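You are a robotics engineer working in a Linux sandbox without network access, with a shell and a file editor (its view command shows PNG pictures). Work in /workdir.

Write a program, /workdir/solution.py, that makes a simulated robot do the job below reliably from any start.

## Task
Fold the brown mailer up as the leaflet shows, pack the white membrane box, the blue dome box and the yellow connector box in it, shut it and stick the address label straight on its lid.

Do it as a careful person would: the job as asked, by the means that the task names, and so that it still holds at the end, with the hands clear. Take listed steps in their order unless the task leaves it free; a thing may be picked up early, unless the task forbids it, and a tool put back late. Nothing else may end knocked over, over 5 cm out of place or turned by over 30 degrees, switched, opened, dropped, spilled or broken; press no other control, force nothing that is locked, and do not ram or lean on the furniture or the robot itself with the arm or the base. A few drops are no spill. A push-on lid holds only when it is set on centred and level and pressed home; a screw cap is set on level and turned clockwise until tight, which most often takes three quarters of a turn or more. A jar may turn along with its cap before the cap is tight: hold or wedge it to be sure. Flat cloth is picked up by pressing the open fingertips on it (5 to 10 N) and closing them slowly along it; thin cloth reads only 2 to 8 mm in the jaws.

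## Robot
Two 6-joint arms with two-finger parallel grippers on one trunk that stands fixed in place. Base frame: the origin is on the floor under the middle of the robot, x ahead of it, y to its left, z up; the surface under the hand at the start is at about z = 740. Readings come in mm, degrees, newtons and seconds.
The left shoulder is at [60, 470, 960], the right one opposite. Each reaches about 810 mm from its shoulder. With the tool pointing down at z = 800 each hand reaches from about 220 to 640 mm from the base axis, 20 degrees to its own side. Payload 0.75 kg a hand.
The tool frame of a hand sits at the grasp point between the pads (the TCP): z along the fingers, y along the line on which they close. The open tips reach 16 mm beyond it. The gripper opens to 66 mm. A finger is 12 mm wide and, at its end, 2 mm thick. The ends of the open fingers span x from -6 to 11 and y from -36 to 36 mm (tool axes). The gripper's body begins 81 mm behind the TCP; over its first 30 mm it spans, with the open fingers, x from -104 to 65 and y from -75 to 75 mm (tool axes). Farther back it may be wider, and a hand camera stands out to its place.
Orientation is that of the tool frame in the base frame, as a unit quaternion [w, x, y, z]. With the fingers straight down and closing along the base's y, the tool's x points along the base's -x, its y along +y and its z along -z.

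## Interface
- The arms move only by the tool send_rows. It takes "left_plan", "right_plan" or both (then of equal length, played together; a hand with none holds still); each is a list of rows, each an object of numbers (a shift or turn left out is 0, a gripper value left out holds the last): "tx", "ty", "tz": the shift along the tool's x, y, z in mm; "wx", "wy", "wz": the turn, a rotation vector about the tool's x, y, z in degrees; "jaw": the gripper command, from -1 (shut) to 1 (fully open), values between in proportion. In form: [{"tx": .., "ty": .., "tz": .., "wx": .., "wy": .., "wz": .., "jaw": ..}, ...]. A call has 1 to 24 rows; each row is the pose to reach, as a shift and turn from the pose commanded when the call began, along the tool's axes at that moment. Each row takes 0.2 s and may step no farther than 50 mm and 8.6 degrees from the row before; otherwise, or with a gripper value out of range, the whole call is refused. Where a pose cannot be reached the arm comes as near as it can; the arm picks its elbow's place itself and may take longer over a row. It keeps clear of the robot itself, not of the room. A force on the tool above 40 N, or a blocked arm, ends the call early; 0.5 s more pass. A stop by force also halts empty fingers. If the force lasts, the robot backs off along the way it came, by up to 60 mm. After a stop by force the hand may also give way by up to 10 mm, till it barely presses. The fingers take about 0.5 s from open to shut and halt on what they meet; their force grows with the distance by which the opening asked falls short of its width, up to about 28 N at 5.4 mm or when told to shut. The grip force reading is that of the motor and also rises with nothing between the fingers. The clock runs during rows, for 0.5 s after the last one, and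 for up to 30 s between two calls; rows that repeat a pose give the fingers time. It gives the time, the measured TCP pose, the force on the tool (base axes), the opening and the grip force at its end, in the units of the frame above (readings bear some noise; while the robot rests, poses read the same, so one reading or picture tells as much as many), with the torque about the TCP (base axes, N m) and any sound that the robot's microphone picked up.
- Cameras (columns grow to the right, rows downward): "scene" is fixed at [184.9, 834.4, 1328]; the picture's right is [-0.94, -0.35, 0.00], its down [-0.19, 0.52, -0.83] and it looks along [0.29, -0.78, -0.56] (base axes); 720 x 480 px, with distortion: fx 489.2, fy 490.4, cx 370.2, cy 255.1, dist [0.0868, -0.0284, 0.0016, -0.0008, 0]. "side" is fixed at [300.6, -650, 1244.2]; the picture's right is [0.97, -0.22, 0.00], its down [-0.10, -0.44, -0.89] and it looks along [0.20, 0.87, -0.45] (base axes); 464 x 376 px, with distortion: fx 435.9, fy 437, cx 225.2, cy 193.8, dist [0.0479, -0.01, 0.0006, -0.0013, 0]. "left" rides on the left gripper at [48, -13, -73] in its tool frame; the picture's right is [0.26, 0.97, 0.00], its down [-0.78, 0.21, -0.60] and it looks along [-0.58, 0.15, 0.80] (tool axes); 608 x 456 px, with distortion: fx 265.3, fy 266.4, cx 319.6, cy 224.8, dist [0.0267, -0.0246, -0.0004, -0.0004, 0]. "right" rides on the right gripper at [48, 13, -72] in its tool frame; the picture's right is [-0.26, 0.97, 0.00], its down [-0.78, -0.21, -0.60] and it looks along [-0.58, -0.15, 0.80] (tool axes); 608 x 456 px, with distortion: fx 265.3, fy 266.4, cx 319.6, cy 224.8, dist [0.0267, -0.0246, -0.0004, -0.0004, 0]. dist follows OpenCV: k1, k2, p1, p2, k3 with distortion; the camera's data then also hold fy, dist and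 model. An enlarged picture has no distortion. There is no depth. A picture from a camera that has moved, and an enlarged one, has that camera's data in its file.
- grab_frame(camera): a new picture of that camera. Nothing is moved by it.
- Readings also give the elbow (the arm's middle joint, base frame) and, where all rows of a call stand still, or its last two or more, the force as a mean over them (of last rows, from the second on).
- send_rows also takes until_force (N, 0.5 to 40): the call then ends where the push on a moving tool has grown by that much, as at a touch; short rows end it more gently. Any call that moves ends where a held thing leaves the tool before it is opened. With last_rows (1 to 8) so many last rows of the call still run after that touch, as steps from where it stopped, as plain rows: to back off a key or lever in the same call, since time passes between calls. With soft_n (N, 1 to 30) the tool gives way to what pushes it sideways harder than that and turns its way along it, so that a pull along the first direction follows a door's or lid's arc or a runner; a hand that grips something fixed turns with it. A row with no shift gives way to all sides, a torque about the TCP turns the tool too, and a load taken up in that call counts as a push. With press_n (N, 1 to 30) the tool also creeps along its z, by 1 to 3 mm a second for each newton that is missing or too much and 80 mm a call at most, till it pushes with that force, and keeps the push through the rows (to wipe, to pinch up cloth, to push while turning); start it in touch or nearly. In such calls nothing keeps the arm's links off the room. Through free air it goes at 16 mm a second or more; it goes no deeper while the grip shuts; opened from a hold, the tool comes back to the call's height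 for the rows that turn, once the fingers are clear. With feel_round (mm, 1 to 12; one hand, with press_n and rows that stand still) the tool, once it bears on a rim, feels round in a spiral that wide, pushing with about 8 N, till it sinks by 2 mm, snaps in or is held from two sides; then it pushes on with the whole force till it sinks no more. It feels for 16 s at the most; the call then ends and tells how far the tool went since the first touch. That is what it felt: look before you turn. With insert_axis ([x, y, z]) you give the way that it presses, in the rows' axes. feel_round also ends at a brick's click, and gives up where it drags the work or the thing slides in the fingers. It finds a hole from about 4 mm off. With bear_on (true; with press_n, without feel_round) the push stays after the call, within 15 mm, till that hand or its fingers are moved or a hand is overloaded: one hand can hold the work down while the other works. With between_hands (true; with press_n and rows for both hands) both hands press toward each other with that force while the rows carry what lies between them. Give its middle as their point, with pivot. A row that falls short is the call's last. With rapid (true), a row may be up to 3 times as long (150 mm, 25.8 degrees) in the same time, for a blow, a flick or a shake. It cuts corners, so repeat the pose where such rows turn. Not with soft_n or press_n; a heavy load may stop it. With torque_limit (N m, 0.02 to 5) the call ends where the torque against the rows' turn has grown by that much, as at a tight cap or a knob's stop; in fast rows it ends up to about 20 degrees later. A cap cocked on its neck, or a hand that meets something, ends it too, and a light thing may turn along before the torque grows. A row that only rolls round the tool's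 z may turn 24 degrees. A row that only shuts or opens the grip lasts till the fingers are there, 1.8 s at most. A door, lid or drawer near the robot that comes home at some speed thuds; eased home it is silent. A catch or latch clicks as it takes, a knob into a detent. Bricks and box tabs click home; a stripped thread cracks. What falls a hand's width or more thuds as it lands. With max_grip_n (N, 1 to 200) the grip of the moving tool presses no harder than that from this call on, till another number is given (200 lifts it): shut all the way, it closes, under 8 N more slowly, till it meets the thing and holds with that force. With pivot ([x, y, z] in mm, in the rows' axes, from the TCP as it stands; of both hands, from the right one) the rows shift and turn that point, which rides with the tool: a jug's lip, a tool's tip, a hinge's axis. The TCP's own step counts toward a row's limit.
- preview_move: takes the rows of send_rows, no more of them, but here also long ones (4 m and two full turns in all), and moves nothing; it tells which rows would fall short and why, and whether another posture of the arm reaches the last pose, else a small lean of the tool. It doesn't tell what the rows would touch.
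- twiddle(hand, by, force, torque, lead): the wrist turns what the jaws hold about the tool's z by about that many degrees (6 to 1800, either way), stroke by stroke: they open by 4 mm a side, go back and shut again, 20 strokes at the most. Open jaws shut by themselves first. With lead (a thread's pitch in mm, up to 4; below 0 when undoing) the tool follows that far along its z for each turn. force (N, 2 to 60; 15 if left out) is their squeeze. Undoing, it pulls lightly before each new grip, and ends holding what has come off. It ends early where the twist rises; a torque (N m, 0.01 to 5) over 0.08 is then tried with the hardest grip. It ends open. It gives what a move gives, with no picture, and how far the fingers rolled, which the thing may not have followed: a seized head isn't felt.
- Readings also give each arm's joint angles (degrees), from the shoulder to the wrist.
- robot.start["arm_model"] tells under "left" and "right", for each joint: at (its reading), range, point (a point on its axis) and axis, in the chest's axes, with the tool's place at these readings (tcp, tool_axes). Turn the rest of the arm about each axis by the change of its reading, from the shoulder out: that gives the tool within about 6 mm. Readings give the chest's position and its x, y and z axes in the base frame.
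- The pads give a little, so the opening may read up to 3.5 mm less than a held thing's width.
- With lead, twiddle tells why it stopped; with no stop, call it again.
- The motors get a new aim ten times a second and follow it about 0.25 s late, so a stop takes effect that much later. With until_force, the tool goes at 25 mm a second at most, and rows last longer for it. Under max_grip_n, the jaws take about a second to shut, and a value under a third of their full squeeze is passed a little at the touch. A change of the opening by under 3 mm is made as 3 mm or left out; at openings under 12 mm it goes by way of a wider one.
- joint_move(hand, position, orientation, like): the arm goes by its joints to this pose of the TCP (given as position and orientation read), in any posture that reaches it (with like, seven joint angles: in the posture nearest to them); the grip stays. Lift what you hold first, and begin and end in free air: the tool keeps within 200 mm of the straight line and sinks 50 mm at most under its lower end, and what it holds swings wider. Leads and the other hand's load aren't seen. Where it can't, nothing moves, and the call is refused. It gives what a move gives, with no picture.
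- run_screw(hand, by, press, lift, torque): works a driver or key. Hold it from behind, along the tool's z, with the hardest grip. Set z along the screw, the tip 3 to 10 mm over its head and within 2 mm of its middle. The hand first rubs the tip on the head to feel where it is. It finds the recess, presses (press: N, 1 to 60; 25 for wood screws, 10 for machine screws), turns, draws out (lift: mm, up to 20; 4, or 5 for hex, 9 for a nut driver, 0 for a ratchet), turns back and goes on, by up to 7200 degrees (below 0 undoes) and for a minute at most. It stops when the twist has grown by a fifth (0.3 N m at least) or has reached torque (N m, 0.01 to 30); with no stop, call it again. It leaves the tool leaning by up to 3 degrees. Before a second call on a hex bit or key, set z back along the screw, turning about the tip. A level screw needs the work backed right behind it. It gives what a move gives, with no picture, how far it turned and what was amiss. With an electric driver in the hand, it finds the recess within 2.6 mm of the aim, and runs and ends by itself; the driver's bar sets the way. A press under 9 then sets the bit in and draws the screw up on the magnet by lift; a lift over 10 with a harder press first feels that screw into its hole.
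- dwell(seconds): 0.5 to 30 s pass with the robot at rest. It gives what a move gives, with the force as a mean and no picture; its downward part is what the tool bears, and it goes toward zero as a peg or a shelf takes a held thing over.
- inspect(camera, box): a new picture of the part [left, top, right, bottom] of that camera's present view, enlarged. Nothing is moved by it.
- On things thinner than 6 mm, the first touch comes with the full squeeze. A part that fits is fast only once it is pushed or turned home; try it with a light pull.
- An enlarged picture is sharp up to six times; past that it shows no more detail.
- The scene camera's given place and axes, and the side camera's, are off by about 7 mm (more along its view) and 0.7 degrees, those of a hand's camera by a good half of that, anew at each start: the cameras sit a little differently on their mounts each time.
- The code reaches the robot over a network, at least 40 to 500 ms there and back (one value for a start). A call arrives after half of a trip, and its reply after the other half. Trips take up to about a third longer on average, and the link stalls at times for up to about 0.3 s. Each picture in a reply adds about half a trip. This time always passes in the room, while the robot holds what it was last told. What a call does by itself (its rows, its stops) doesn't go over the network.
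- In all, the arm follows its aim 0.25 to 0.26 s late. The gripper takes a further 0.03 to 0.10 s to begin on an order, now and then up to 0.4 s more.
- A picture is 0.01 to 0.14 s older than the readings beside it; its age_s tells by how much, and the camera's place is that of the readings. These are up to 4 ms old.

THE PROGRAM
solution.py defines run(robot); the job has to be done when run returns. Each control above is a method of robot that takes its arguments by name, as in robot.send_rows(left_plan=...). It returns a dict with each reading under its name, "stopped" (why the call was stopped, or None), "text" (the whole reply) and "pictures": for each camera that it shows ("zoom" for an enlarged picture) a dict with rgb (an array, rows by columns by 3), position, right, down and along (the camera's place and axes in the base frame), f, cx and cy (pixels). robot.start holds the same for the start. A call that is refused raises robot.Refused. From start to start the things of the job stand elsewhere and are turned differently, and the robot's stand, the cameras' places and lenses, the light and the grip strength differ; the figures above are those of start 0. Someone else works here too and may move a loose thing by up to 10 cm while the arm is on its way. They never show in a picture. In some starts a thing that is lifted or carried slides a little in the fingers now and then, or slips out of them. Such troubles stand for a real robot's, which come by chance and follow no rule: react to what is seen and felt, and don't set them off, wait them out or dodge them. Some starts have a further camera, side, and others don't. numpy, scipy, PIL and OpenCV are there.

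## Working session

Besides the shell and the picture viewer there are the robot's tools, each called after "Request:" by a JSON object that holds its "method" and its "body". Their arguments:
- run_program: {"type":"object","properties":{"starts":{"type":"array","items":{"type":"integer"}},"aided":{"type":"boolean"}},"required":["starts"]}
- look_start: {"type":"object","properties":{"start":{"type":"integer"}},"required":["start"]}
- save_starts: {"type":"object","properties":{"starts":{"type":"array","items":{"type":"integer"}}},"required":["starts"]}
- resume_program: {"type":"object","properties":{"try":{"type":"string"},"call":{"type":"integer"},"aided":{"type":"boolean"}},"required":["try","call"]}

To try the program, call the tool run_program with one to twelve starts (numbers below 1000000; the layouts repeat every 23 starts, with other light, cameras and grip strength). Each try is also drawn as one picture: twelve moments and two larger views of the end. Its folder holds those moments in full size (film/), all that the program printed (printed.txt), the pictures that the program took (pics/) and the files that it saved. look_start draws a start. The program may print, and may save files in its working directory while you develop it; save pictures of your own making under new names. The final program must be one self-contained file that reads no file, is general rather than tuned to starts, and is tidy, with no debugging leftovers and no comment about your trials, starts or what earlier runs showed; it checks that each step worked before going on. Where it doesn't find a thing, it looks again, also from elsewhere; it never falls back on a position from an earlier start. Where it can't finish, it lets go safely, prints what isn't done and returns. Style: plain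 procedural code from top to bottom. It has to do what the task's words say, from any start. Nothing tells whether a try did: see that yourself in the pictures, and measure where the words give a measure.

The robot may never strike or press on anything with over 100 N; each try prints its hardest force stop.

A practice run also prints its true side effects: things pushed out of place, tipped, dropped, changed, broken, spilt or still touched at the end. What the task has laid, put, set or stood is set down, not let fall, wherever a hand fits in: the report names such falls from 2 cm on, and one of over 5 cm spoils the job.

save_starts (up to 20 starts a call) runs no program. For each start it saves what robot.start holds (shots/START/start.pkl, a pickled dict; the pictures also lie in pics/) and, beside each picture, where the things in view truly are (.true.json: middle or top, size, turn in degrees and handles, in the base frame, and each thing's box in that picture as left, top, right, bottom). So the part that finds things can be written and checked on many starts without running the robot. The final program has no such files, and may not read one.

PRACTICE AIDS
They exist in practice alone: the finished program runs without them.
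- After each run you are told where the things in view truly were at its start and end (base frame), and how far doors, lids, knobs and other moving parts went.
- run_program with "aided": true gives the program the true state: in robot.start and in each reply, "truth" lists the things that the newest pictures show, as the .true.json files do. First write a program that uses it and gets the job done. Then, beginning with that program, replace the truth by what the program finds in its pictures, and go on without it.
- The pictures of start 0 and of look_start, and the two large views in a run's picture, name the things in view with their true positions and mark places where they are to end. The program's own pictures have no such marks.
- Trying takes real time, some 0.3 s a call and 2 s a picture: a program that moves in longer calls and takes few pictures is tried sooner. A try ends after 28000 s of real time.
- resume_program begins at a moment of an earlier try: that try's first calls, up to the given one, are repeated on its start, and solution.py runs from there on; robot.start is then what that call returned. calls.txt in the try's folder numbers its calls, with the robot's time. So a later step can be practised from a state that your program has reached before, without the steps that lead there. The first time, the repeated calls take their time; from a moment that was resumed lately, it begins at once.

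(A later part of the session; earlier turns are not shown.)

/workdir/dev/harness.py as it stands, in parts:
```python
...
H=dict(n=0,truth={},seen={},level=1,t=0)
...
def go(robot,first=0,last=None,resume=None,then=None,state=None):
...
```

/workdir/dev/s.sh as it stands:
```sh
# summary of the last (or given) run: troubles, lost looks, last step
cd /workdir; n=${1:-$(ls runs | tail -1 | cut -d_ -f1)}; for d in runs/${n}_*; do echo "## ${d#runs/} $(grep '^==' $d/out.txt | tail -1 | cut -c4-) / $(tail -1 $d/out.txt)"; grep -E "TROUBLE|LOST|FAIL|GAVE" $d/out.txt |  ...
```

View /workdir/tmp/a.png

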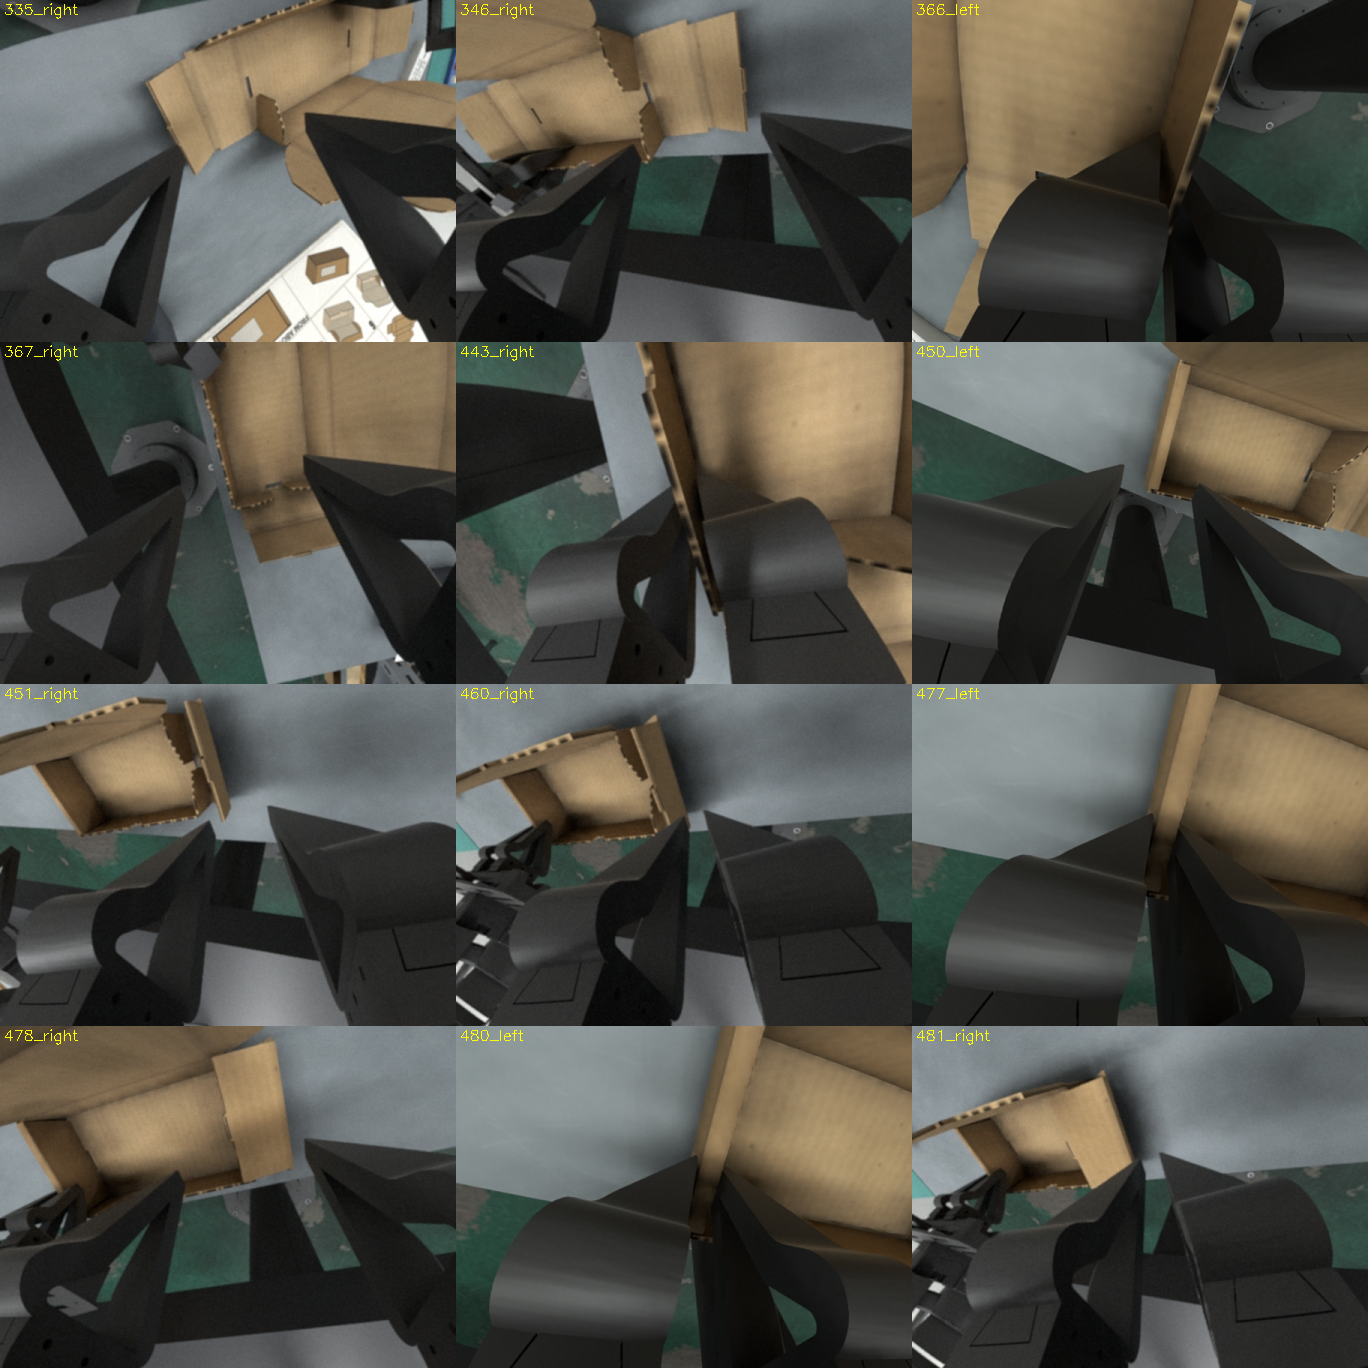

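```bash
cd /workdir; cat > solution.py <<'E'
import sys
sys.path.insert(0,'/workdir/dev')
from harness import *
def run(robot):
    H['limit']=560
    go(robot)
E
```

```text
(no output)
```

Request:
{"method": "run_program", "body": {"starts": [82,92], "aided": true}}

```text
start 82: the program ran to its end; ended at 1087 s after 669 calls; force stops 0; side effects: none; picture: runs/122_start82/film.png
truly, at the start (base frame, mm): brown mailer middle [330.0, 114.0, 741.0], turned -83.0 degrees; white membrane box middle [567.0, 364.0, 748.0], turned -159.0 degrees; brown mailer inside top [334.0, 114.0, 743.0], turned -83.0 degrees; blue dome box middle [367.0, 352.0, 748.0], turned 9.0 degrees; yellow connector box middle [479.0, 491.0, 748.0], turned 135.0 degrees; address label middle [389.0, -201.0, 815.0], turned -102.0 degrees; brown mailer right outer wall middle [344.0, -3.0, 741.0], turned to -0.0 degrees (shut 90.0, open 0.0); brown mailer right wall top middle [348.0, -31.0, 741.0], turned to 0.0 degrees (shut 90.0, open 0.0); brown mailer right back ear middle [415.0, 13.0, 741.0], turned to 0.0 degrees (shut 90.0, open 0.0); brown mailer right inner wall middle [351.0, -58.0, 741.0], turned to 0.0 degrees (shut 90.0, open 0.0); brown mailer right front ear middle [272.0, -5.0, 741.0], turned to -0.0 degrees (shut 90.0, open 0.0); brown mailer back wall middle [403.0, 123.0, 741.0], turned to -0.0 degrees (shut 90.0, open 0.0); brown mailer right lid wing middle [486.0, 32.0, 741.0], turned to 0.0 degrees (shut 90.0, open 0.0); brown mailer front wall middle [258.0, 105.0, 741.0], turned to 0.0 degrees (shut 90.0, open 0.0); brown mailer lid middle [474.0, 131.0, 741.0], turned to -0.0 degrees (shut 90.0, open 0.0); brown mailer left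 inner wall middle [310.0, 286.0, 741.0], turned to 0.0 degrees (shut 90.0, open 0.0)
truly, at the end (base frame, mm): brown mailer middle [365.0, 105.0, 741.0], turned -78.0 degrees; white membrane box middle [361.0, 124.0, 751.0], turned 102.0 degrees; brown mailer inside top [369.0, 106.0, 743.0], turned -78.0 degrees; blue dome box middle [373.0, 98.0, 767.0], turned -169.0 degrees; yellow connector box middle [366.0, 150.0, 767.0], turned 12.0 degrees; address label middle [369.0, 84.0, 790.0], turned -77.0 degrees; brown mailer left wall top middle [346.0, 193.0, 791.0], turned to 84.8 degrees (shut 90.0, open 0.0); brown mailer left outer wall middle [345.0, 196.0, 766.0], turned to 89.4 degrees (shut 90.0, open 0.0); label feeder middle [449.0, -214.0, 777.0], turned -102.0 degrees; brown mailer left lid wing middle [348.0, 184.0, 771.0], turned to 92.5 degrees (shut 90.0, open 0.0); brown mailer left inner wall middle [347.0, 189.0, 767.0], turned to 94.3 degrees (shut 90.0, open 0.0); brown mailer left back ear middle [373.0, 199.0, 764.0], turned to 89.4 degrees (shut 90.0, open 0.0); brown mailer left front ear middle [318.0, 187.0, 765.0], turned to 89.4 degrees (shut 90.0, open 0.0); brown mailer lid middle [365.0, 105.0, 788.0], turned to 91.5 degrees (shut 90.0, open 0.0); brown mailer back wall middle [412.0, 115.0, 766.0], turned to 91.3 degrees (shut 90.0, open 0.0); brown mailer front wall middle [317.0, 95.0, 766.0], turned to 89.2 degrees (shut 90.0, open 0.0)
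truly, parts that move: brown mailer right outer wall turns from 90 (shut) to 0 (open) degrees: -0 at the start, -0.2 to 90.5 on the way, 89.5 at the end; brown mailer right wall top turns from 90 (shut) to 0 (open) degrees: 0 at the start, -3.4 to 92.5 on the way, 79.4 at the end; brown mailer right back ear turns from 90 (shut) to 0 (open) degrees: 0 at the start, -69.5 to 164.3 on the way, 89.4 at the end; brown mailer right inner wall turns from 90 (shut) to 0 (open) degrees: 0 at the start, 0 to 110.8 on the way, 99.6 at the end; brown mailer right front ear turns from 90 (shut) to 0 (open) degrees: -0 at the start, -0 to 160.7 on the way, 89.4 at the end; brown mailer back wall turns from 90 (shut) to 0 (open) degrees: -0 at the start, -0.4 to 159.7 on the way, 91.3 at the end; brown mailer right lid wing turns from 90 (shut) to 0 (open) degrees: 0 at the start, 0 to 172 on the way, 92.6 at the end; brown mailer front wall turns from 90 (shut) to 0 (open) degrees: 0 at the start, 0 to 89.7 on the way, 89.2 at the end

start 92: the program ran to its end; ended at 575 s after 435 calls; force stops 0; side effects: pk box front is still touched; picture: runs/122_start92/film.png
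truly, at the start (base frame, mm): brown mailer middle [393.0, 148.0, 741.0], turned -76.0 degrees; white membrane box middle [457.0, 447.0, 748.0], turned -32.0 degrees; brown mailer inside top [397.0, 149.0, 743.0], turned -76.0 degrees; blue dome box middle [581.0, 359.0, 748.0], turned 99.0 degrees; yellow connector box middle [654.0, 327.0, 748.0], turned 177.0 degrees; address label middle [510.0, -199.0, 815.0], turned -97.0 degrees; brown mailer right front ear middle [350.0, 23.0, 741.0], turned to -0.0 degrees (shut 90.0, open 0.0); brown mailer left inner wall middle [352.0, 316.0, 741.0], turned to 0.0 degrees (shut 90.0, open 0.0); brown mailer left wall top middle [358.0, 289.0, 741.0], turned to 0.0 degrees (shut 90.0, open 0.0); brown mailer left outer wall middle [365.0, 262.0, 741.0], turned to -0.0 degrees (shut 90.0, open 0.0); brown mailer left back ear middle [436.0, 272.0, 741.0], turned to 0.0 degrees (shut 90.0, open 0.0); brown mailer right outer wall middle [421.0, 33.0, 741.0], turned to -0.0 degrees (shut 90.0, open 0.0); brown mailer front wall middle [323.0, 130.0, 741.0], turned to 0.0 degrees (shut 90.0, open 0.0); brown mailer right wall top middle [428.0, 6.0, 741.0], turned to 0.0 degrees (shut 90.0, open 0.0); brown mailer right inner wall middle [435.0, -20.0, 741.0], turned to 0.0 degrees (shut 90.0, open 0.0); brown mailer left front ear middle [297.0, 238.0, 741.0], turned to -0.0 degrees (shut 90.0, open 0.0)
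truly, at the end (base frame, mm): brown mailer middle [372.0, 41.0, 741.0], turned -79.0 degrees; white membrane box middle [457.0, 447.0, 748.0], turned -32.0 degrees; brown mailer inside top [376.0, 41.0, 743.0], turned -79.0 degrees; blue dome box middle [579.0, 359.0, 748.0], turned 102.0 degrees; yellow connector box middle [579.0, 428.0, 748.0], turned -180.0 degrees; address label middle [510.0, -199.0, 815.0], turned -97.0 degrees; brown mailer right front ear middle [359.0, -55.0, 768.0], turned to 85.6 degrees (shut 90.0, open 0.0); brown mailer front wall middle [321.0, 30.0, 765.0], turned to 80.8 degrees (shut 90.0, open 0.0); brown mailer right outer wall middle [394.0, -68.0, 759.0], turned to 46.6 degrees (shut 90.0, open 0.0); brown mailer right back ear middle [420.0, -41.0, 767.0], turned to 91.1 degrees (shut 90.0, open 0.0); brown mailer right wall top middle [397.0, -84.0, 781.0], turned to 36.5 degrees (shut 90.0, open 0.0); brown mailer right inner wall middle [396.0, -80.0, 807.0], turned to 19.4 degrees (shut 90.0, open 0.0); brown mailer left lid wing middle [410.0, 150.0, 838.0], turned to -0.4 degrees (shut 90.0, open 0.0); brown mailer left inner wall middle [340.0, 204.0, 758.0], turned to 43.2 degrees (shut 90.0, open 0.0); brown mailer back wall middle [423.0, 51.0, 766.0], turned to 82.7 degrees (shut 90.0, open 0.0); brown mailer left wall top middle [343.0, 184.0, 742.0], turned to 0.4 degrees (shut 90.0, open 0.0)
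truly, parts that move: brown mailer right front ear turns from 90 (shut) to 0 (open) degrees: -0 at the start, -0 to 152.1 on the way, 85.6 at the end; brown mailer left inner wall turns from 90 (shut) to 0 (open) degrees: 0 at the start, -0.2 to 92.2 on the way, 43.2 at the end; brown mailer left wall top turns from 90 (shut) to 0 (open) degrees: 0 at the start, 0 to 7.3 on the way, 0.4 at the end; brown mailer left outer wall turns from 90 (shut) to 0 (open) degrees: -0 at the start, -0.2 to 3.1 on the way, 0.4 at the end; brown mailer left back ear turns from 90 (shut) to 0 (open) degrees: 0 at the start, -38.2 to 0.7 on the way, -32.1 at the end; brown mailer right outer wall turns from 90 (shut) to 0 (open) degrees: -0 at the start, -4.7 to 88.7 on the way, 46.6 at the end; brown mailer front wall turns from 90 (shut) to 0 (open) degrees: 0 at the start, 0 to 99 on the way, 80.8 at the end; brown mailer right wall top turns from 90 (shut) to 0 (open) degrees: 0 at the start, -4.4 to 93.9 on the way, 36.5 at the end
```

```bash
cd /workdir; cp main.py solution.py; bash dev/s.sh 122; cat runs/122_start92/out.txt | cut -c1-140 | tail -42; awk '/== crease the right side/,/== fold the left ears/' runs/122_start92/full.txt | sed 's/carry_out:[0-9]*>//' | cut -c1-170
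```

```text
## 122_start82 press it on #645 1053s cpu 29 / end #669 1087s cpu 30
#551 pack:1523 yellow box LOST 0.27 0.00/0 452,140,-4 -31.9,-346.4,40.2
## 122_start92 fold the left ears in #380 501s cpu 24 / end #435 574s cpu 27
#316 TROUBLE the right back ear does not stay in fold_ears:1243
#435 TROUBLE the left back ear does not stay in fold_ears:1243
FAIL RuntimeError('time limit') carry_out:1741 clear_:137
== raise its edges #112 131s cpu 10
#115 prise:1007 LOOK 0.97/193 was 1.7,-0.5,0.1 is -0.3,0.5,-0.0 ri=0-1
#127 prise:1007 LOOK 0.97/194 was -2.3,-10.5,2.0 is -0.9,0.7,-0.1 ri=23-0
#139 prise:1007 LOOK 0.99/203 was 0.1,-3.3,0.9 is -0.7,0.5,0.2 ri=48+1
#142 prise:1007 LOOK 0.94/274 was -0.7,0.5,0.2 is 0.9,-0.4,0.1 front=0+1
#154 prise:1007 LOOK 0.90/265 was -10.1,0.6,0.1 is 1.7,-0.6,-0.2 front=21-0
#166 prise:1007 LOOK 0.92/281 was -17.3,1.4,-1.2 is 2.1,-0.6,-0.5 front=33-1 li=44+5
#176 release:1054 LOOK 0.89/268 was -7.2,-0.5,-0.1 is 1.3,-1.2,-0.6 front=45+1
== fold the back wall up #176 220s cpu 13
#179 prise:1007 LOOK 0.91/271 was 1.3,-1.2,-0.6 is 1.7,-0.1,-0.5 tuck=-0+0
#191 prise:1007 LOOK 0.93/254 was 16.7,4.9,-2.5 is 0.9,0.2,0.1 tuck=17-1
#203 prise:1007 LOOK 0.93/254 was 16.9,1.2,-1.9 is 0.6,-0.3,-0.5 tuck=30-1
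#213 prise:1007 LOOK 0.94/261 was 14.6,0.7,-0.5 is 0.9,-0.4,-0.2 li=44+5 tuck=30-2
#225 prise:1007 LOOK 0.91/251 was 11.9,2.6,-2.2 is 0.4,0.0,-0.4 tuck=51-0
#233 back_wall:1107 LOOK 0.94/210 was 0.3,2.6,-0.0 is -0.2,0.3,0.3
#247 back_wall:1119 LOOK 0.89/164 was -0.7,-1.4,-1.0 is -0.4,2.5,0.2
#262 back_wall:1138 LOOK 0.96/255 was -15.4,0.5,-0.8 is 0.7,0.5,-0.2 back=~87 tuck=4-2
== fold the front wall up and the right ears in #262 337s cpu 17
#266 seize:1034 LOOK 0.95/148 was 0.7,0.5,-0.2 is -0.0,-0.4,-0.3 front=44-1
#276 front_wall:1168 LOOK 0.94/191 was 1.3,-3.4,-0.0 is 0.9,2.5,0.2 front=81+1
#286 fold_ears:1241 LOOK 0.94/148 was -3.1,-4.5,-2.8 is -0.2,0.8,0.1 rbe=~11
#296 fold_ears:1241 LOOK 0.96/158 was -6.2,-5.2,-3.9 is -0.5,1.0,-0.1 rbe=~16
#306 fold_ears:1241 LOOK 0.95/126 was 2.5,3.0,2.9 is -1.5,1.7,0.6 rbe=13+2
#316 fold_ears:1241 LOOK 0.95/154 was -4.5,-1.3,-2.4 is -1.3,0.9,0.1 li=43+4 rbe=~17
#316 TROUBLE the right back ear does not stay in fold_ears:1243
#330 carry_out:1737 LOOK 0.95/458 was -4.3,10.9,8.1 is -0.1,0.3,0.4 back=~85 front=~52 lbe=~25 li=43+0 lid=2+3 rbe=14+2 ri=47+1 tuck=4-2
#330 carry_out:1737 LOOK 0.95/460 was -0.1,0.3,0.4 is -0.1,0.3,0.4 back=~85 front=~52 lbe=~31 li=43+0 lid=2+3 rbe=14+2 ri=47+1 tuck=4-2
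#334 seize:1034 LOOK 0.98/90 was -0.1,0.3,0.4 is -0.1,-0.6,0.5 front=52-1
#344 front_wall:1168 LOOK 0.92/149 was -0.7,-3.4,-0.0 is -1.1,4.1,0.8 front=81+1 lbe=-32+63
#354 fold_ears:1241 LOOK 0.94/130 was -4.1,1.1,-2.2 is -0.9,2.6,-0.0 lbe=-32+63 rbe=~104
#364 fold_ears:1241 LOOK 0.92/95 was -0.9,2.6,1.0 is -0.8,1.1,0.3 lbe=-32+63 rfe=86+17
== crease the right side #364 474s cpu 24
== fold the left ears in #380 501s cpu 24
#383 change_hands:1174 LOOK 0.95/55 was -0.8,1.1,0.3 is -1.1,0.2,0.6 lbe=-32+63 ri=19-6
#395 change_hands:1185 LOOK 0.92/141 was -0.7,-1.4,-0.0 is -1.0,-0.3,0.2 rbe=91+16 rfe=86+17 ri=19-4 rt=37+4
#405 fold_ears:1241 LOOK 0.91/109 was -1.0,-0.3,0.2 is -0.9,0.7,0.2 lbe=~39 rbe=91+14 rfe=86+17 ri=19-4
#415 fold_ears:1241 LOOK 0.89/108 was -0.9,0.7,0.2 is -0.7,0.2,0.2 lbe=~37 rbe=91+15 rfe=86+17 ri=19-4
#425 fold_ears:1241 LOOK 0.87/104 was -0.7,0.2,0.2 is -0.7,-0.1,0.1 lbe=~38 rbe=91+13 rfe=86+17 rt=36+5
#435 fold_ears:1241 LOOK 0.89/108 was -0.7,-0.1,0.1 is -0.8,-0.1,0.2 lbe=~37 rbe=91+14 rfe=86+17
#435 TROUBLE the left back ear does not stay in fold_ears:1243
FAIL RuntimeError('time limit') carry_out:1741 clear_:137
end #435 574s cpu 27
== crease the right side #364 474s cpu 24
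#365 475 crease_side:1255>send:234 r169,-12,99 e-2,-2,-1 w66/0 
#366 477 crease_side:1256>send:234 r171,-11,10 e0,-1,0 w66/0 
#367 478 crease_side:1257>send:234 r153,-6,13 e2,2,2 w2/32 F-4,-8,4 359,137,741,-88,0 ri=78 rt=5
#368 481 crease_side:1260>send:234 r100,-7,69 e2,1,-0 w2/33 F-4,-8,-2  rfe=89 ri=3 ro=87 rt=-2
#369 482 crease_side:1262>send:234 r144,-7,56 e2,1,-3 w50/0  rfe=86 ri=27 ro=40 rt=1
#370 484 crease_side:1263>send:234 r136,-6,38 e-1,2,2 w50/0 
#371 485 crease_side:1264>send:234 r101,-6,46 e0,2,1 w14/1  ri=23 ro=77
#372 487 stay:785>send:234 r101,-7,46 e-0,1,0 w2/33  rfe=88 ri=7 ro=83 rt=-4
#373 488 crease_side:1266>send:234 r127,-11,36 e-4,-3,3 w4/33 F-4,-2,6 357,136,741,-89,0 rfe=86 ri=5 ro=52 rt=47
#374 490 crease_side:1267>send:234 r144,-7,5 e3,1,-2 w2/33 F-5,-9,5 359,137,741,-88,0 ro=5 rt=94
#375 493 crease_side:1268 359,138,741,-88,0
#376 495 crease_side:1269>send:234 r98,-6,50 e2,2,-3 w2/33 F-3,-9,-2 360,138,742,-87,0 rfe=89 ro=88 rt=10
#377 497 crease_side:1270 359,138,742,-88,0 ri=4
#378 499 crease_side:1272>send:234 r127,-5,39 e1,3,-1 w2/33 359,138,741,-88,0 rfe=86 ro=49 rt=37
#379 500 crease_side:1273>send:234 r123,-9,45 e0,-1,-2 w40/0  ri=19 ro=47
#380 501 crease_side:1274>send:234 r124,-7,112 e-2,1,-3 w40/0 
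== fold the left ears in #380 501s cpu 24
```

```bash
cd /workdir; awk '/== shut the lid/,/== lay the label/' runs/122_start82/full.txt | sed 's/carry_out:[0-9]*>//' | cut -c1-170; cat dev/offline.py; nproc; uptime
```

```text
== shut the lid #580 948s cpu 27
#581 951 tuck_in:1543>send:234 l-150,1,231 e-0,1,1 w66/0 
#582 954 clamp:1337>send:234 r99,-33,126 e-1,0,1 w36/0 
#584 clamp:1338 LOOK 1.00/361 was -1.0,-0.9,-0.6 is -1.2,-0.5,-0.5 rbe=89+21 rfe=89-5 ri=99-8 rt=80+18 rw=93-5
#585 957 clamp:1340>send:234 r89,-29,36 e-1,-1,0 w36/0 
#586 959 stay:785>send:234 r89,-29,35 e-1,-1,-1 w9/24 358,114,741,-88,0
#587 961 stay:785>send:234 r89,-28,35 e-1,-0,-1 w9/24 F0,3,15 
#588 962 stay:785>send:234 r90,-28,34 e0,-0,-2 w9/24 358,113,742,-88,0
#589 963 bring:1357>send:234 r90,-29,35 e-0,-1,-1 w9/24 F3,6,-2 360,104,742,-79,0
#590 964 stay:785>send:234 r90,-28,34 e0,-0,-2 w9/25 F-1,-2,14 360,103,741,-79,0
#592 tuck_in:1546 LOOK 0.99/258 was -0.7,0.3,0.2 is -0.3,-0.4,0.1 rbe=89+21 rfe=89-5 ri=100-10 ro=90+4 rt=80+17
#593 968 tuck_in:1548>send:234 l-35,131,163 e1,0,-0 w36/0 
#594 970 tuck_in:1550>send:234 l-37,109,149 e-1,-4,-5 w39/0  lid=-32
#595 971 tuck_in:1550>send:234 l-35,101,141 e1,-0,2 w41/0  lid=-28 tuck=76
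#596 973 tuck_in:1550>send:234 l-35,93,131 e1,2,6 w42/0 F-2,3,7  tuck=106
#597 975 tuck_in:1553>send:234 l-34,70,132 e-1,4,3 w27/1 F-3,2,7  lid=-19 tuck=113
#598 977 tuck_in:1553>send:234 l-34,41,128 e-1,4,0 w27/3 F6,-2,4  lid=-6 tuck=119
#599 978 stay:785>send:234 r90,-29,35 e0,-0,-1 w9/24 360,103,742,-79,0
#600 980 stay:785>send:234 r89,-26,36 e-0,2,0 w36/0 360,103,741,-78,0 rt=79
#601 981 rise:789>send:234 r89,-27,115 e-1,1,-1 w36/0  back=91
#602 983 stand_by:1382>send:234 r205,-38,150 e0,2,-0 w66/0 
#603 985 tuck_in:1558>send:234 l-34,3,112 e-1,1,2 w28/4  lid=25
#604 987 tuck_in:1558>send:234 l-31,-24,79 e2,-4,-2 w28/4 362,102,741,-78,0 lid=60 tuck=115
#605 989 tuck_in:1558>send:234 l-33,-27,60 e-0,-2,-3 w28/4 364,105,741,-78,0 lid=74 tuck=111
#606 991 tuck_in:1559>send:234 l-30,-28,61 e-1,1,-2 w34/1 367,106,741,-78,0 tuck=101
#607 993 tuck_in:1560>send:234 l-30,-31,63 e-0,1,-1 w37/0  lid=76
#608 995 shut:1582>send:234 l-31,-34,49 e-1,1,-2 w37/0 366,106,741,-78,0 lid=90 tuck=89
#609 996 stay:785>send:234 l-32,-35,48 e-2,-0,-3 w37/0 F-1,0,14 
#610 1000 shut:1585 
#611 1002 lift_off:800>send:234 l-29,-34,59 e1,1,-0 w37/0 
#612 1003 rise:789>send:234 l-28,-35,121 e2,0,-0 w37/0 
#613 1005 check_lid:1569>send:234 l-219,1,90 e1,1,-0 w66/0 
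#615 check_lid:1570 LOOK 1.00/424 was -6.3,-3.4,-0.9 is -0.4,-0.6,-0.4 lbe=89+9 lt=85+12 lid=~86 rfe=89-6 ri=100-10 rt=79+19
== lay the label on the lid #615 1005s cpu 28
"views from the pictures of an unaided run"
import glob,json
from harness import *
H['out']=sys.stdout
class Pics:
    Refused=OSError
    def __init__(s,d):
        s.d='/workdir/runs/'+d; s.start=pickle.load(open('/workdir/shots/%s/start.pkl'%d.split('start')[1],'rb'))
        s.F=[f for f in sorted(glob.glob(s.d+'/pics/*.png')) if '/000_' not in f]; begin(s); S['reply']=dict(s.start)
    def place(s,f):
        h=f[:-4].split('_')[-1]; shot=json.load(open(f[:-3]+'json')); T=stated(shot)@inv(S['camera'][h]); C=T@inv(TIP)
        x,y,z,w=Rotation.from_matrix(C[:3,:3]).as_quat(); S['reply'].update({h+'_position':C[:3,3],h+'_orientation':(w,x,y,z),h+'_joint angles':np.insert(inverse(h,T),2,0)}); return h,shot
    def view(s,i):
        if isinstance(i,str): i=[k for k,f in enumerate(s.F) if '/'+i in f.split('pics')[1]][0]
        h,shot=s.place(s.F[i]); s.shot={**shot,'rgb':cv2.imread(s.F[i])[:,:,::-1]}; return snap(h)
    def grab_frame(s,camera): return {'pictures':{camera:s.shot}}
def calibrated(d):
    P=Pics(d); P.place(P.F[1]); V=[]
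    for i in range(20):
        if i<6 and i%2==0: P.place(P.F[i+1])
        if i==13: P.place(P.F[4])
        V.append(P.view(i))
    for v in V[4:6]: balance(v)
    S[MAILER],_=search(V[:6],MAILER,TABLE,True,range(0,360,6)); ok=adjust(V); P.V=V; return P
2
 03:43:20 up 19:34,  0 users,  load average: 0.00, 0.02, 0.05
```

```bash
cd /workdir; head -22 runs/122_start92/out.txt | cut -c1-150;  awk '/== fold the back wall up/,/TROUBLE the right back/' runs/122_start92/full.txt | sed 's/carry_out:[0-9]*>//; s/>send:234//' | cut -c1-150 | awk -F'[# ]' '$2>=233'; awk -F'[# ]' '$2>=344 && $2<=364 || $2>=395 && $2<=405' runs/122_start92/full.txt | sed 's/carry_out:[0-9]*>//; s/>send:234//' | cut -c1-150
```

```text
== find the things #0 0s cpu 0
#44 take_stock:936 label ok 0.83 0.97/301 518,-200,-97 8.3,-0.8,0.3
#44 take_stock:936 blue box ok 0.62 0.99/815 592,361,-81 10.5,1.5,-0.4
#44 take_stock:936 yellow box ok 0.64 0.69/496 667,329,177 13.2,1.9,0.2
#44 take_stock:936 white box ok 0.77 1.00/498 466,448,-32 9.0,0.5,0.1
== make room #44 41s cpu 7
#47 approach:856 yellow box ok 0.88 0.96/66 665,327,-3 10.8,-0.4,-0.4
#55 approach:856 yellow box ok 0.82 0.99/68 603,470,-2 9.8,-0.5,-0.0
#62 park:928 yellow box ok 0.82 0.99/68 588,428,-0 8.8,-0.2,-0.1
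== lay the blank ready #62 68s cpu 8
#65 draw:985 LOOK 0.98/154 was 7.8,1.0,-0.3 is 7.7,1.3,-0.3
#74 draw:985 LOOK 0.98/181 was -6.9,3.2,-2.3 is 7.0,1.6,-0.3
#78 prise:1007 LOOK 0.96/261 was 7.0,1.6,-0.3 is 0.0,-0.0,0.0 li=-0+2
#90 prise:1007 LOOK 0.94/236 was 1.0,5.0,1.0 is 0.4,-0.2,0.2 li=25+2
#102 prise:1007 LOOK 0.96/241 was -1.6,6.8,-0.8 is -0.2,0.0,-0.4 li=45-1
#112 release:1054 LOOK 0.94/239 was -1.1,6.8,-1.2 is 1.7,-0.5,0.1 li=45-0
== raise its edges #112 131s cpu 10
#115 prise:1007 LOOK 0.97/193 was 1.7,-0.5,0.1 is -0.3,0.5,-0.0 ri=0-1
#127 prise:1007 LOOK 0.97/194 was -2.3,-10.5,2.0 is -0.9,0.7,-0.1 ri=23-0
#139 prise:1007 LOOK 0.99/203 was 0.1,-3.3,0.9 is -0.7,0.5,0.2 ri=48+1
#142 prise:1007 LOOK 0.94/274 was -0.7,0.5,0.2 is 0.9,-0.4,0.1 front=0+1
#154 prise:1007 LOOK 0.90/265 was -10.1,0.6,0.1 is 1.7,-0.6,-0.2 front=21-0
== fold the back wall up #176 220s cpu 13
#233 back_wall:1107 LOOK 0.94/210 was 0.3,2.6,-0.0 is -0.2,0.3,0.3
#234 297 back_wall:1108 r151,-28,130 e1,-3,-0 w66/0 341,132,742,-90,0
#235 298 bear:794 r78,-28,8 e2,-2,-3 w0/24 
#236 299 bear:795 r75,-27,4 e-1,-1,1 w0/24 
#237 300 bear:796 r75,-27,2 e0,-0,-2 w0/24 F1,2,19 341,132,741,-90,0
#238 302 back_wall:1111 l-26,178,58 e-1,0,-7 w2/33 F7,-3,-4 341,132,742,-90,1 back=15 lid=11 tuck=65
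#239 304 back_wall:1111 l-29,99,134 e-4,3,-6 w2/33 339,133,742,-89,0 back=61 tuck=25
#240 306 back_wall:1111 l-28,24,144 e-3,1,-2 w2/33 338,133,741,-89,0 lid=8 tuck=5
#241 308 back_wall:1111 l-28,-17,131 e-3,1,-1 w2/33 338,133,741,-88,0 tuck=-0
#242 308 back_wall:1112 l-27,-18,132 e-2,0,-0 w2/33 r76,-29,6 e2,-2,-6 w0/24 337,132,741,-89,0
#243 310 back_wall:1113 r200,-23,108 e0,2,-2 w0/24  back=110
#244 311 back_wall:1115 l-26,-57,102 e-1,-2,-3 w2/33 367,118,741,-89,0 back=132 tuck=-7
#245 313 back_wall:1118 l-27,-81,60 e-2,-0,-2 w2/33 410,101,743,-89,2 back=138 lid=26 tuck=-22
#247 back_wall:1119 LOOK 0.89/164 was -0.7,-1.4,-1.0 is -0.4,2.5,0.2
#248 315 back_wall:1121 r152,45,130 e2,5,-0 w0/24  rbe=-6
#249 317 back_wall:1122 r24,1,48 e-1,-2,-0 w0/24 
#250 318 back_wall:1127 l-25,-82,60 e-0,-0,-2 w2/33 r25,-1,36 e-0,-3,-3 w0/24 F-2,-3,12 409,102,741,-88,0 back=143 lid=20 rbe=-13 tuck=-19
#251 320 back_wall:1127 l-26,-85,56 e-1,-0,-3 w2/33 r25,-4,32 e-0,-3,-3 w0/24 F2,0,19  back=147 lid=16 rbe=-23
#252 322 back_wall:1127 l-26,-86,55 e-1,-0,-2 w2/33 r25,-5,30 e-0,-2,-2 w0/24 F-1,-3,22 409,102,741,-89,0 back=150 lid=12 rbe=-33
#253 324 back_wall:1127 l-25,-87,54 e-0,-0,-2 w2/33 r24,-7,28 e-1,-3,-3 w0/24 F-0,-2,18  back=153 lid=8 rbe=-45
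#254 326 back_wall:1127 l-26,-88,54 e-1,-1,-2 w2/33 r25,-7,26 e-0,-3,-5 w0/24 F4,3,14 408,102,741,-89,0 back=156 lid=4 rbe=-56 tuck=-16
#255 328 back_wall:1129  back=158 lid=1 rbe=-63
#256 330 back_wall:1131 l-25,-55,105 e0,-0,-0 w2/33 r27,8,52 e2,1,-1 w0/24 407,101,742,-89,0 back=131 lid=4 rbe=-32 tuck=-6
#257 332 back_wall:1133 r200,32,129 e0,2,-1 w0/24 406,100,742,-89,0
#258 334 back_wall:1135 l-27,57,147 e-2,1,-1 w2/33 425,104,742,-88,1 back=88 lbe=-32 tuck=4
#259 336 stay:785 l-26,56,148 e-1,1,0 w40/0 425,103,741,-88,0
#260 337 back_wall:1137 l-118,-36,241 e2,4,1 w40/0 
#262 back_wall:1138 LOOK 0.96/255 was -15.4,0.5,-0.8 is 0.7,0.5,-0.2 back=~87 tuck=4-2
== fold the front wall up and the right ears in #262 337s cpu 17
#263 339 steady_for:1191 r200,29,131 e0,-1,1 w0/24 
#264 341 front_wall:1161 l-55,-71,147 e0,-1,-2 w62/0 
#266 seize:1034 LOOK 0.95/148 was 0.7,0.5,-0.2 is -0.0,-0.4,-0.3 front=44-1
#267 343 seize:1037 l-55,-71,9 e0,-1,-3 w62/0 
#268 344 seize:1038 l-53,-70,4 e2,1,-0 w62/0 
#269 345 stay:785 l-54,-70,3 e1,0,-1 w62/0 F0,-0,16 
#270 349 seize:1040 l-54,-49,4 e1,-3,-1 w16/2 F0,-0,17 424,104,741,-88,0 front=82
#271 350 seize:1041 l-56,-50,5 e-1,-2,-2 w2/33 424,105,742,-89,1 front=88 li=43
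#272 351 front_wall:1164 l-55,-48,7 e0,0,-0 w2/33 357,133,743,-90,2 back=85 front=79
#273 352 front_wall:1165 l-57,-51,4 e-2,-2,-3 w2/33 F-3,4,15 354,135,741,-90,0 front=81
#274 354 peer:1155 r210,-20,150 e0,0,-0 w66/0 
#276 front_wall:1168 LOOK 0.94/191 was 1.3,-3.4,-0.0 is 0.9,2.5,0.2 front=81+1
#277 355 fold_ears:1237 r169,-20,111 e-1,0,1 w0/25 
#278 358 fold_ear:1221 r111,86,23 e-2,-2,1 w0/26 
#279 360 fold_ear:1223 r120,36,22 e4,6,-3 w0/26 354,135,742,-90,0 rbe=34
#280 362 fold_ear:1224 r96,85,24 e36,48,0 w0/25 F0,-15,4 375,156,743,-75,1 front=84 rbe=36 ro=-5 rw=10
#281 365 fold_ears:1238>fold_ear:1225 
#282 366 fold_ear:1226 r113,34,55 e19,16,-15 w0/26 F5,1,-6 358,144,757,-86,16 front=98 lo=3 ro=-2 rw=1
#283 367 fold_ears:1239 r173,-8,107 e3,2,-3 w0/26 358,142,741,-87,0 back=89 front=81 lo=1
#284 368 stay:785 r172,-12,107 e2,-2,-3 w66/0 
#286 fold_ears:1241 LOOK 0.94/148 was -3.1,-4.5,-2.8 is -0.2,0.8,0.1 rbe=~11
#287 369 fold_ears:1237 r170,-21,109 e0,-1,-1 w0/25 
#288 372 fold_ear:1221 r121,67,23 e-2,-1,1 w0/25  rbe=8 ro=1
#289 373 fold_ear:1223 r117,32,21 e2,2,-3 w0/25 F6,3,-3 358,142,742,-88,0 rbe=43
#290 375 fold_ear:1224 r96,83,24 e37,47,0 w0/25 F0,-16,4 377,161,744,-73,1 front=85 rbe=41 ro=-4 rw=10
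#291 378 fold_ears:1238>fold_ear:1225 
#292 379 fold_ear:1226 r94,16,68 e0,-2,-2 w0/25 364,149,741,-83,0 front=82 rbe=13 ri=47 ro=1 rw=0
#293 380 fold_ears:1239 r171,-8,110 e1,2,-0 w0/26 364,149,742,-83,0
#294 382 stay:785 r171,-9,110 e1,1,0 w66/0 364,148,741,-83,0
#296 fold_ears:1241 LOOK 0.96/158 was -6.2,-5.2,-3.9 is -0.5,1.0,-0.1 rbe=~16
#297 384 fold_ears:1237 r170,-19,110 e-0,1,-0 w0/22 364,148,741,-84,0
#298 386 fold_ear:1221 r120,67,23 e-2,-0,1 w0/22 363,148,741,-84,0
#299 387 fold_ear:1223 r117,30,21 e3,3,-3 w0/23 362,146,742,-85,0 rbe=43
#300 389 fold_ear:1224 r102,83,25 e43,47,1 w0/23 F-0,-17,3 378,163,744,-72,2 front=85 rbe=31 ro=-2 rw=2
#301 392 fold_ears:1238>fold_ear:1225 
#302 393 fold_ear:1226 r114,34,55 e21,17,-15 w0/23 F6,0,-6 365,152,757,-81,16 front=99 lo=3 rbe=37 rw=1
#303 394 fold_ears:1239 r173,-10,108 e3,0,-2 w0/22 361,146,741,-86,0 back=86 front=82 lo=1 rw=-1
#304 396 stay:785 r169,-10,112 e-1,-0,2 w66/0  rbe=13
#306 fold_ears:1241 LOOK 0.95/126 was 2.5,3.0,2.9 is -1.5,1.7,0.6 rbe=13+2
#307 397 fold_ears:1237 r170,-22,109 e0,-2,-1 w0/23 361,146,742,-86,0
#308 399 fold_ear:1221 r121,67,24 e-1,-1,2 w0/22 361,145,741,-86,0 ro=0
#309 400 fold_ear:1223 r119,31,21 e4,3,-3 w0/23 F6,3,-3 360,144,742,-87,0 rbe=45
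#310 402 fold_ear:1224 r100,82,24 e40,45,0 w0/23 F-0,-16,3 378,163,744,-72,2 front=85 rbe=41 ro=-4 rw=8
#311 406 fold_ears:1238>fold_ear:1225 378,164,744,-72,2
#312 406 fold_ear:1226 r98,20,66 e4,2,-4 w0/23 364,150,742,-83,0 front=82 rbe=14 ro=1 rw=-1
#313 408 fold_ears:1239 r172,-8,107 e2,2,-3 w0/23 
#314 409 stay:785 r172,-12,106 e2,-2,-4 w66/0 364,149,742,-83,0
#316 fold_ears:1241 LOOK 0.95/154 was -4.5,-1.3,-2.4 is -1.3,0.9,0.1 li=43+4 rbe=~17
#316 TROUBLE the right back ear does not stay in fold_ears:1243
#344 front_wall:1168 LOOK 0.92/149 was -0.7,-3.4,-0.0 is -1.1,4.1,0.8 front=81+1 lbe=-32+63
#345 447 fold_ears:1237 r170,-20,111 e-0,0,1 w0/25 
#346 449 fold_ear:1221 r119,68,24 e-3,1,2 w0/25 
#347 451 fold_ear:1223 r117,29,23 e3,1,-2 w0/25 356,135,742,-90,0 rbe=51
#348 452 fold_ear:1224 r61,40,24 e1,4,0 w0/26 359,138,742,-87,0 back=82 rbe=161
#349 456 fold_ears:1238>fold_ear:1225 
#350 456 fold_ear:1226 r96,20,68 e2,3,-2 w0/25 359,138,741,-87,0 rbe=92
#351 458 fold_ears:1239 r171,-8,107 e1,2,-3 w0/25 
#352 459 stay:785 r172,-11,108 e2,-1,-2 w66/0 
#354 fold_ears:1241 LOOK 0.94/130 was -4.1,1.1,-2.2 is -0.9,2.6,-0.0 lbe=-32+63 rbe=~104
#355 462 fold_ears:1237 r170,-18,110 e0,2,0 w0/26 
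#356 464 fold_ear:1221 r123,-67,21 e1,2,0 w0/26 
#357 466 fold_ear:1223 r107,-28,28 e-5,-1,2 w0/26  rfe=72
#358 467 fold_ear:1224 r73,-24,29 e-1,-2,2 w0/26  rfe=152
#359 470 fold_ears:1238>fold_ear:1225 359,138,741,-88,0
#360 471 fold_ear:1226 r95,-17,69 e1,2,-3 w0/26  rfe=87
#361 472 fold_ears:1239 r169,-9,109 e-1,1,-1 w0/26 
#362 474 stay:785 r169,-11,108 e-1,-1,-2 w66/0 
#364 fold_ears:1241 LOOK 0.92/95 was -0.9,2.6,1.0 is -0.8,1.1,0.3 lbe=-32+63 rfe=86+17
#395 change_hands:1185 LOOK 0.92/141 was -0.7,-1.4,-0.0 is -1.0,-0.3,0.2 rbe=91+16 rfe=86+17 ri=19-4 rt=37+4
#396 520 fold_ears:1237 l-172,-20,110 e-2,-0,0 w0/26 
#397 522 fold_ear:1221 l-124,68,21 e-2,0,-1 w0/26  lbe=-35
#398 523 fold_ear:1223 l-115,27,24 e1,-4,-0 w0/25  lbe=-32
#399 525 fold_ear:1224 l-60,37,23 e-0,1,-1 w0/26 
#400 528 fold_ears:1238>fold_ear:1225 
#401 529 fold_ear:1226 l-96,15,68 e-2,-2,-2 w0/26 
#402 530 fold_ears:1239 l-171,-10,108 e-1,0,-2 w0/25 
#403 532 stay:785 l-171,-10,110 e-1,0,-0 w66/0 
#405 fold_ears:1241 LOOK 0.91/109 was -1.0,-0.3,0.2 is -0.9,0.7,0.2 lbe=~39 rbe=91+14 rfe=86+17 ri=19-4
```

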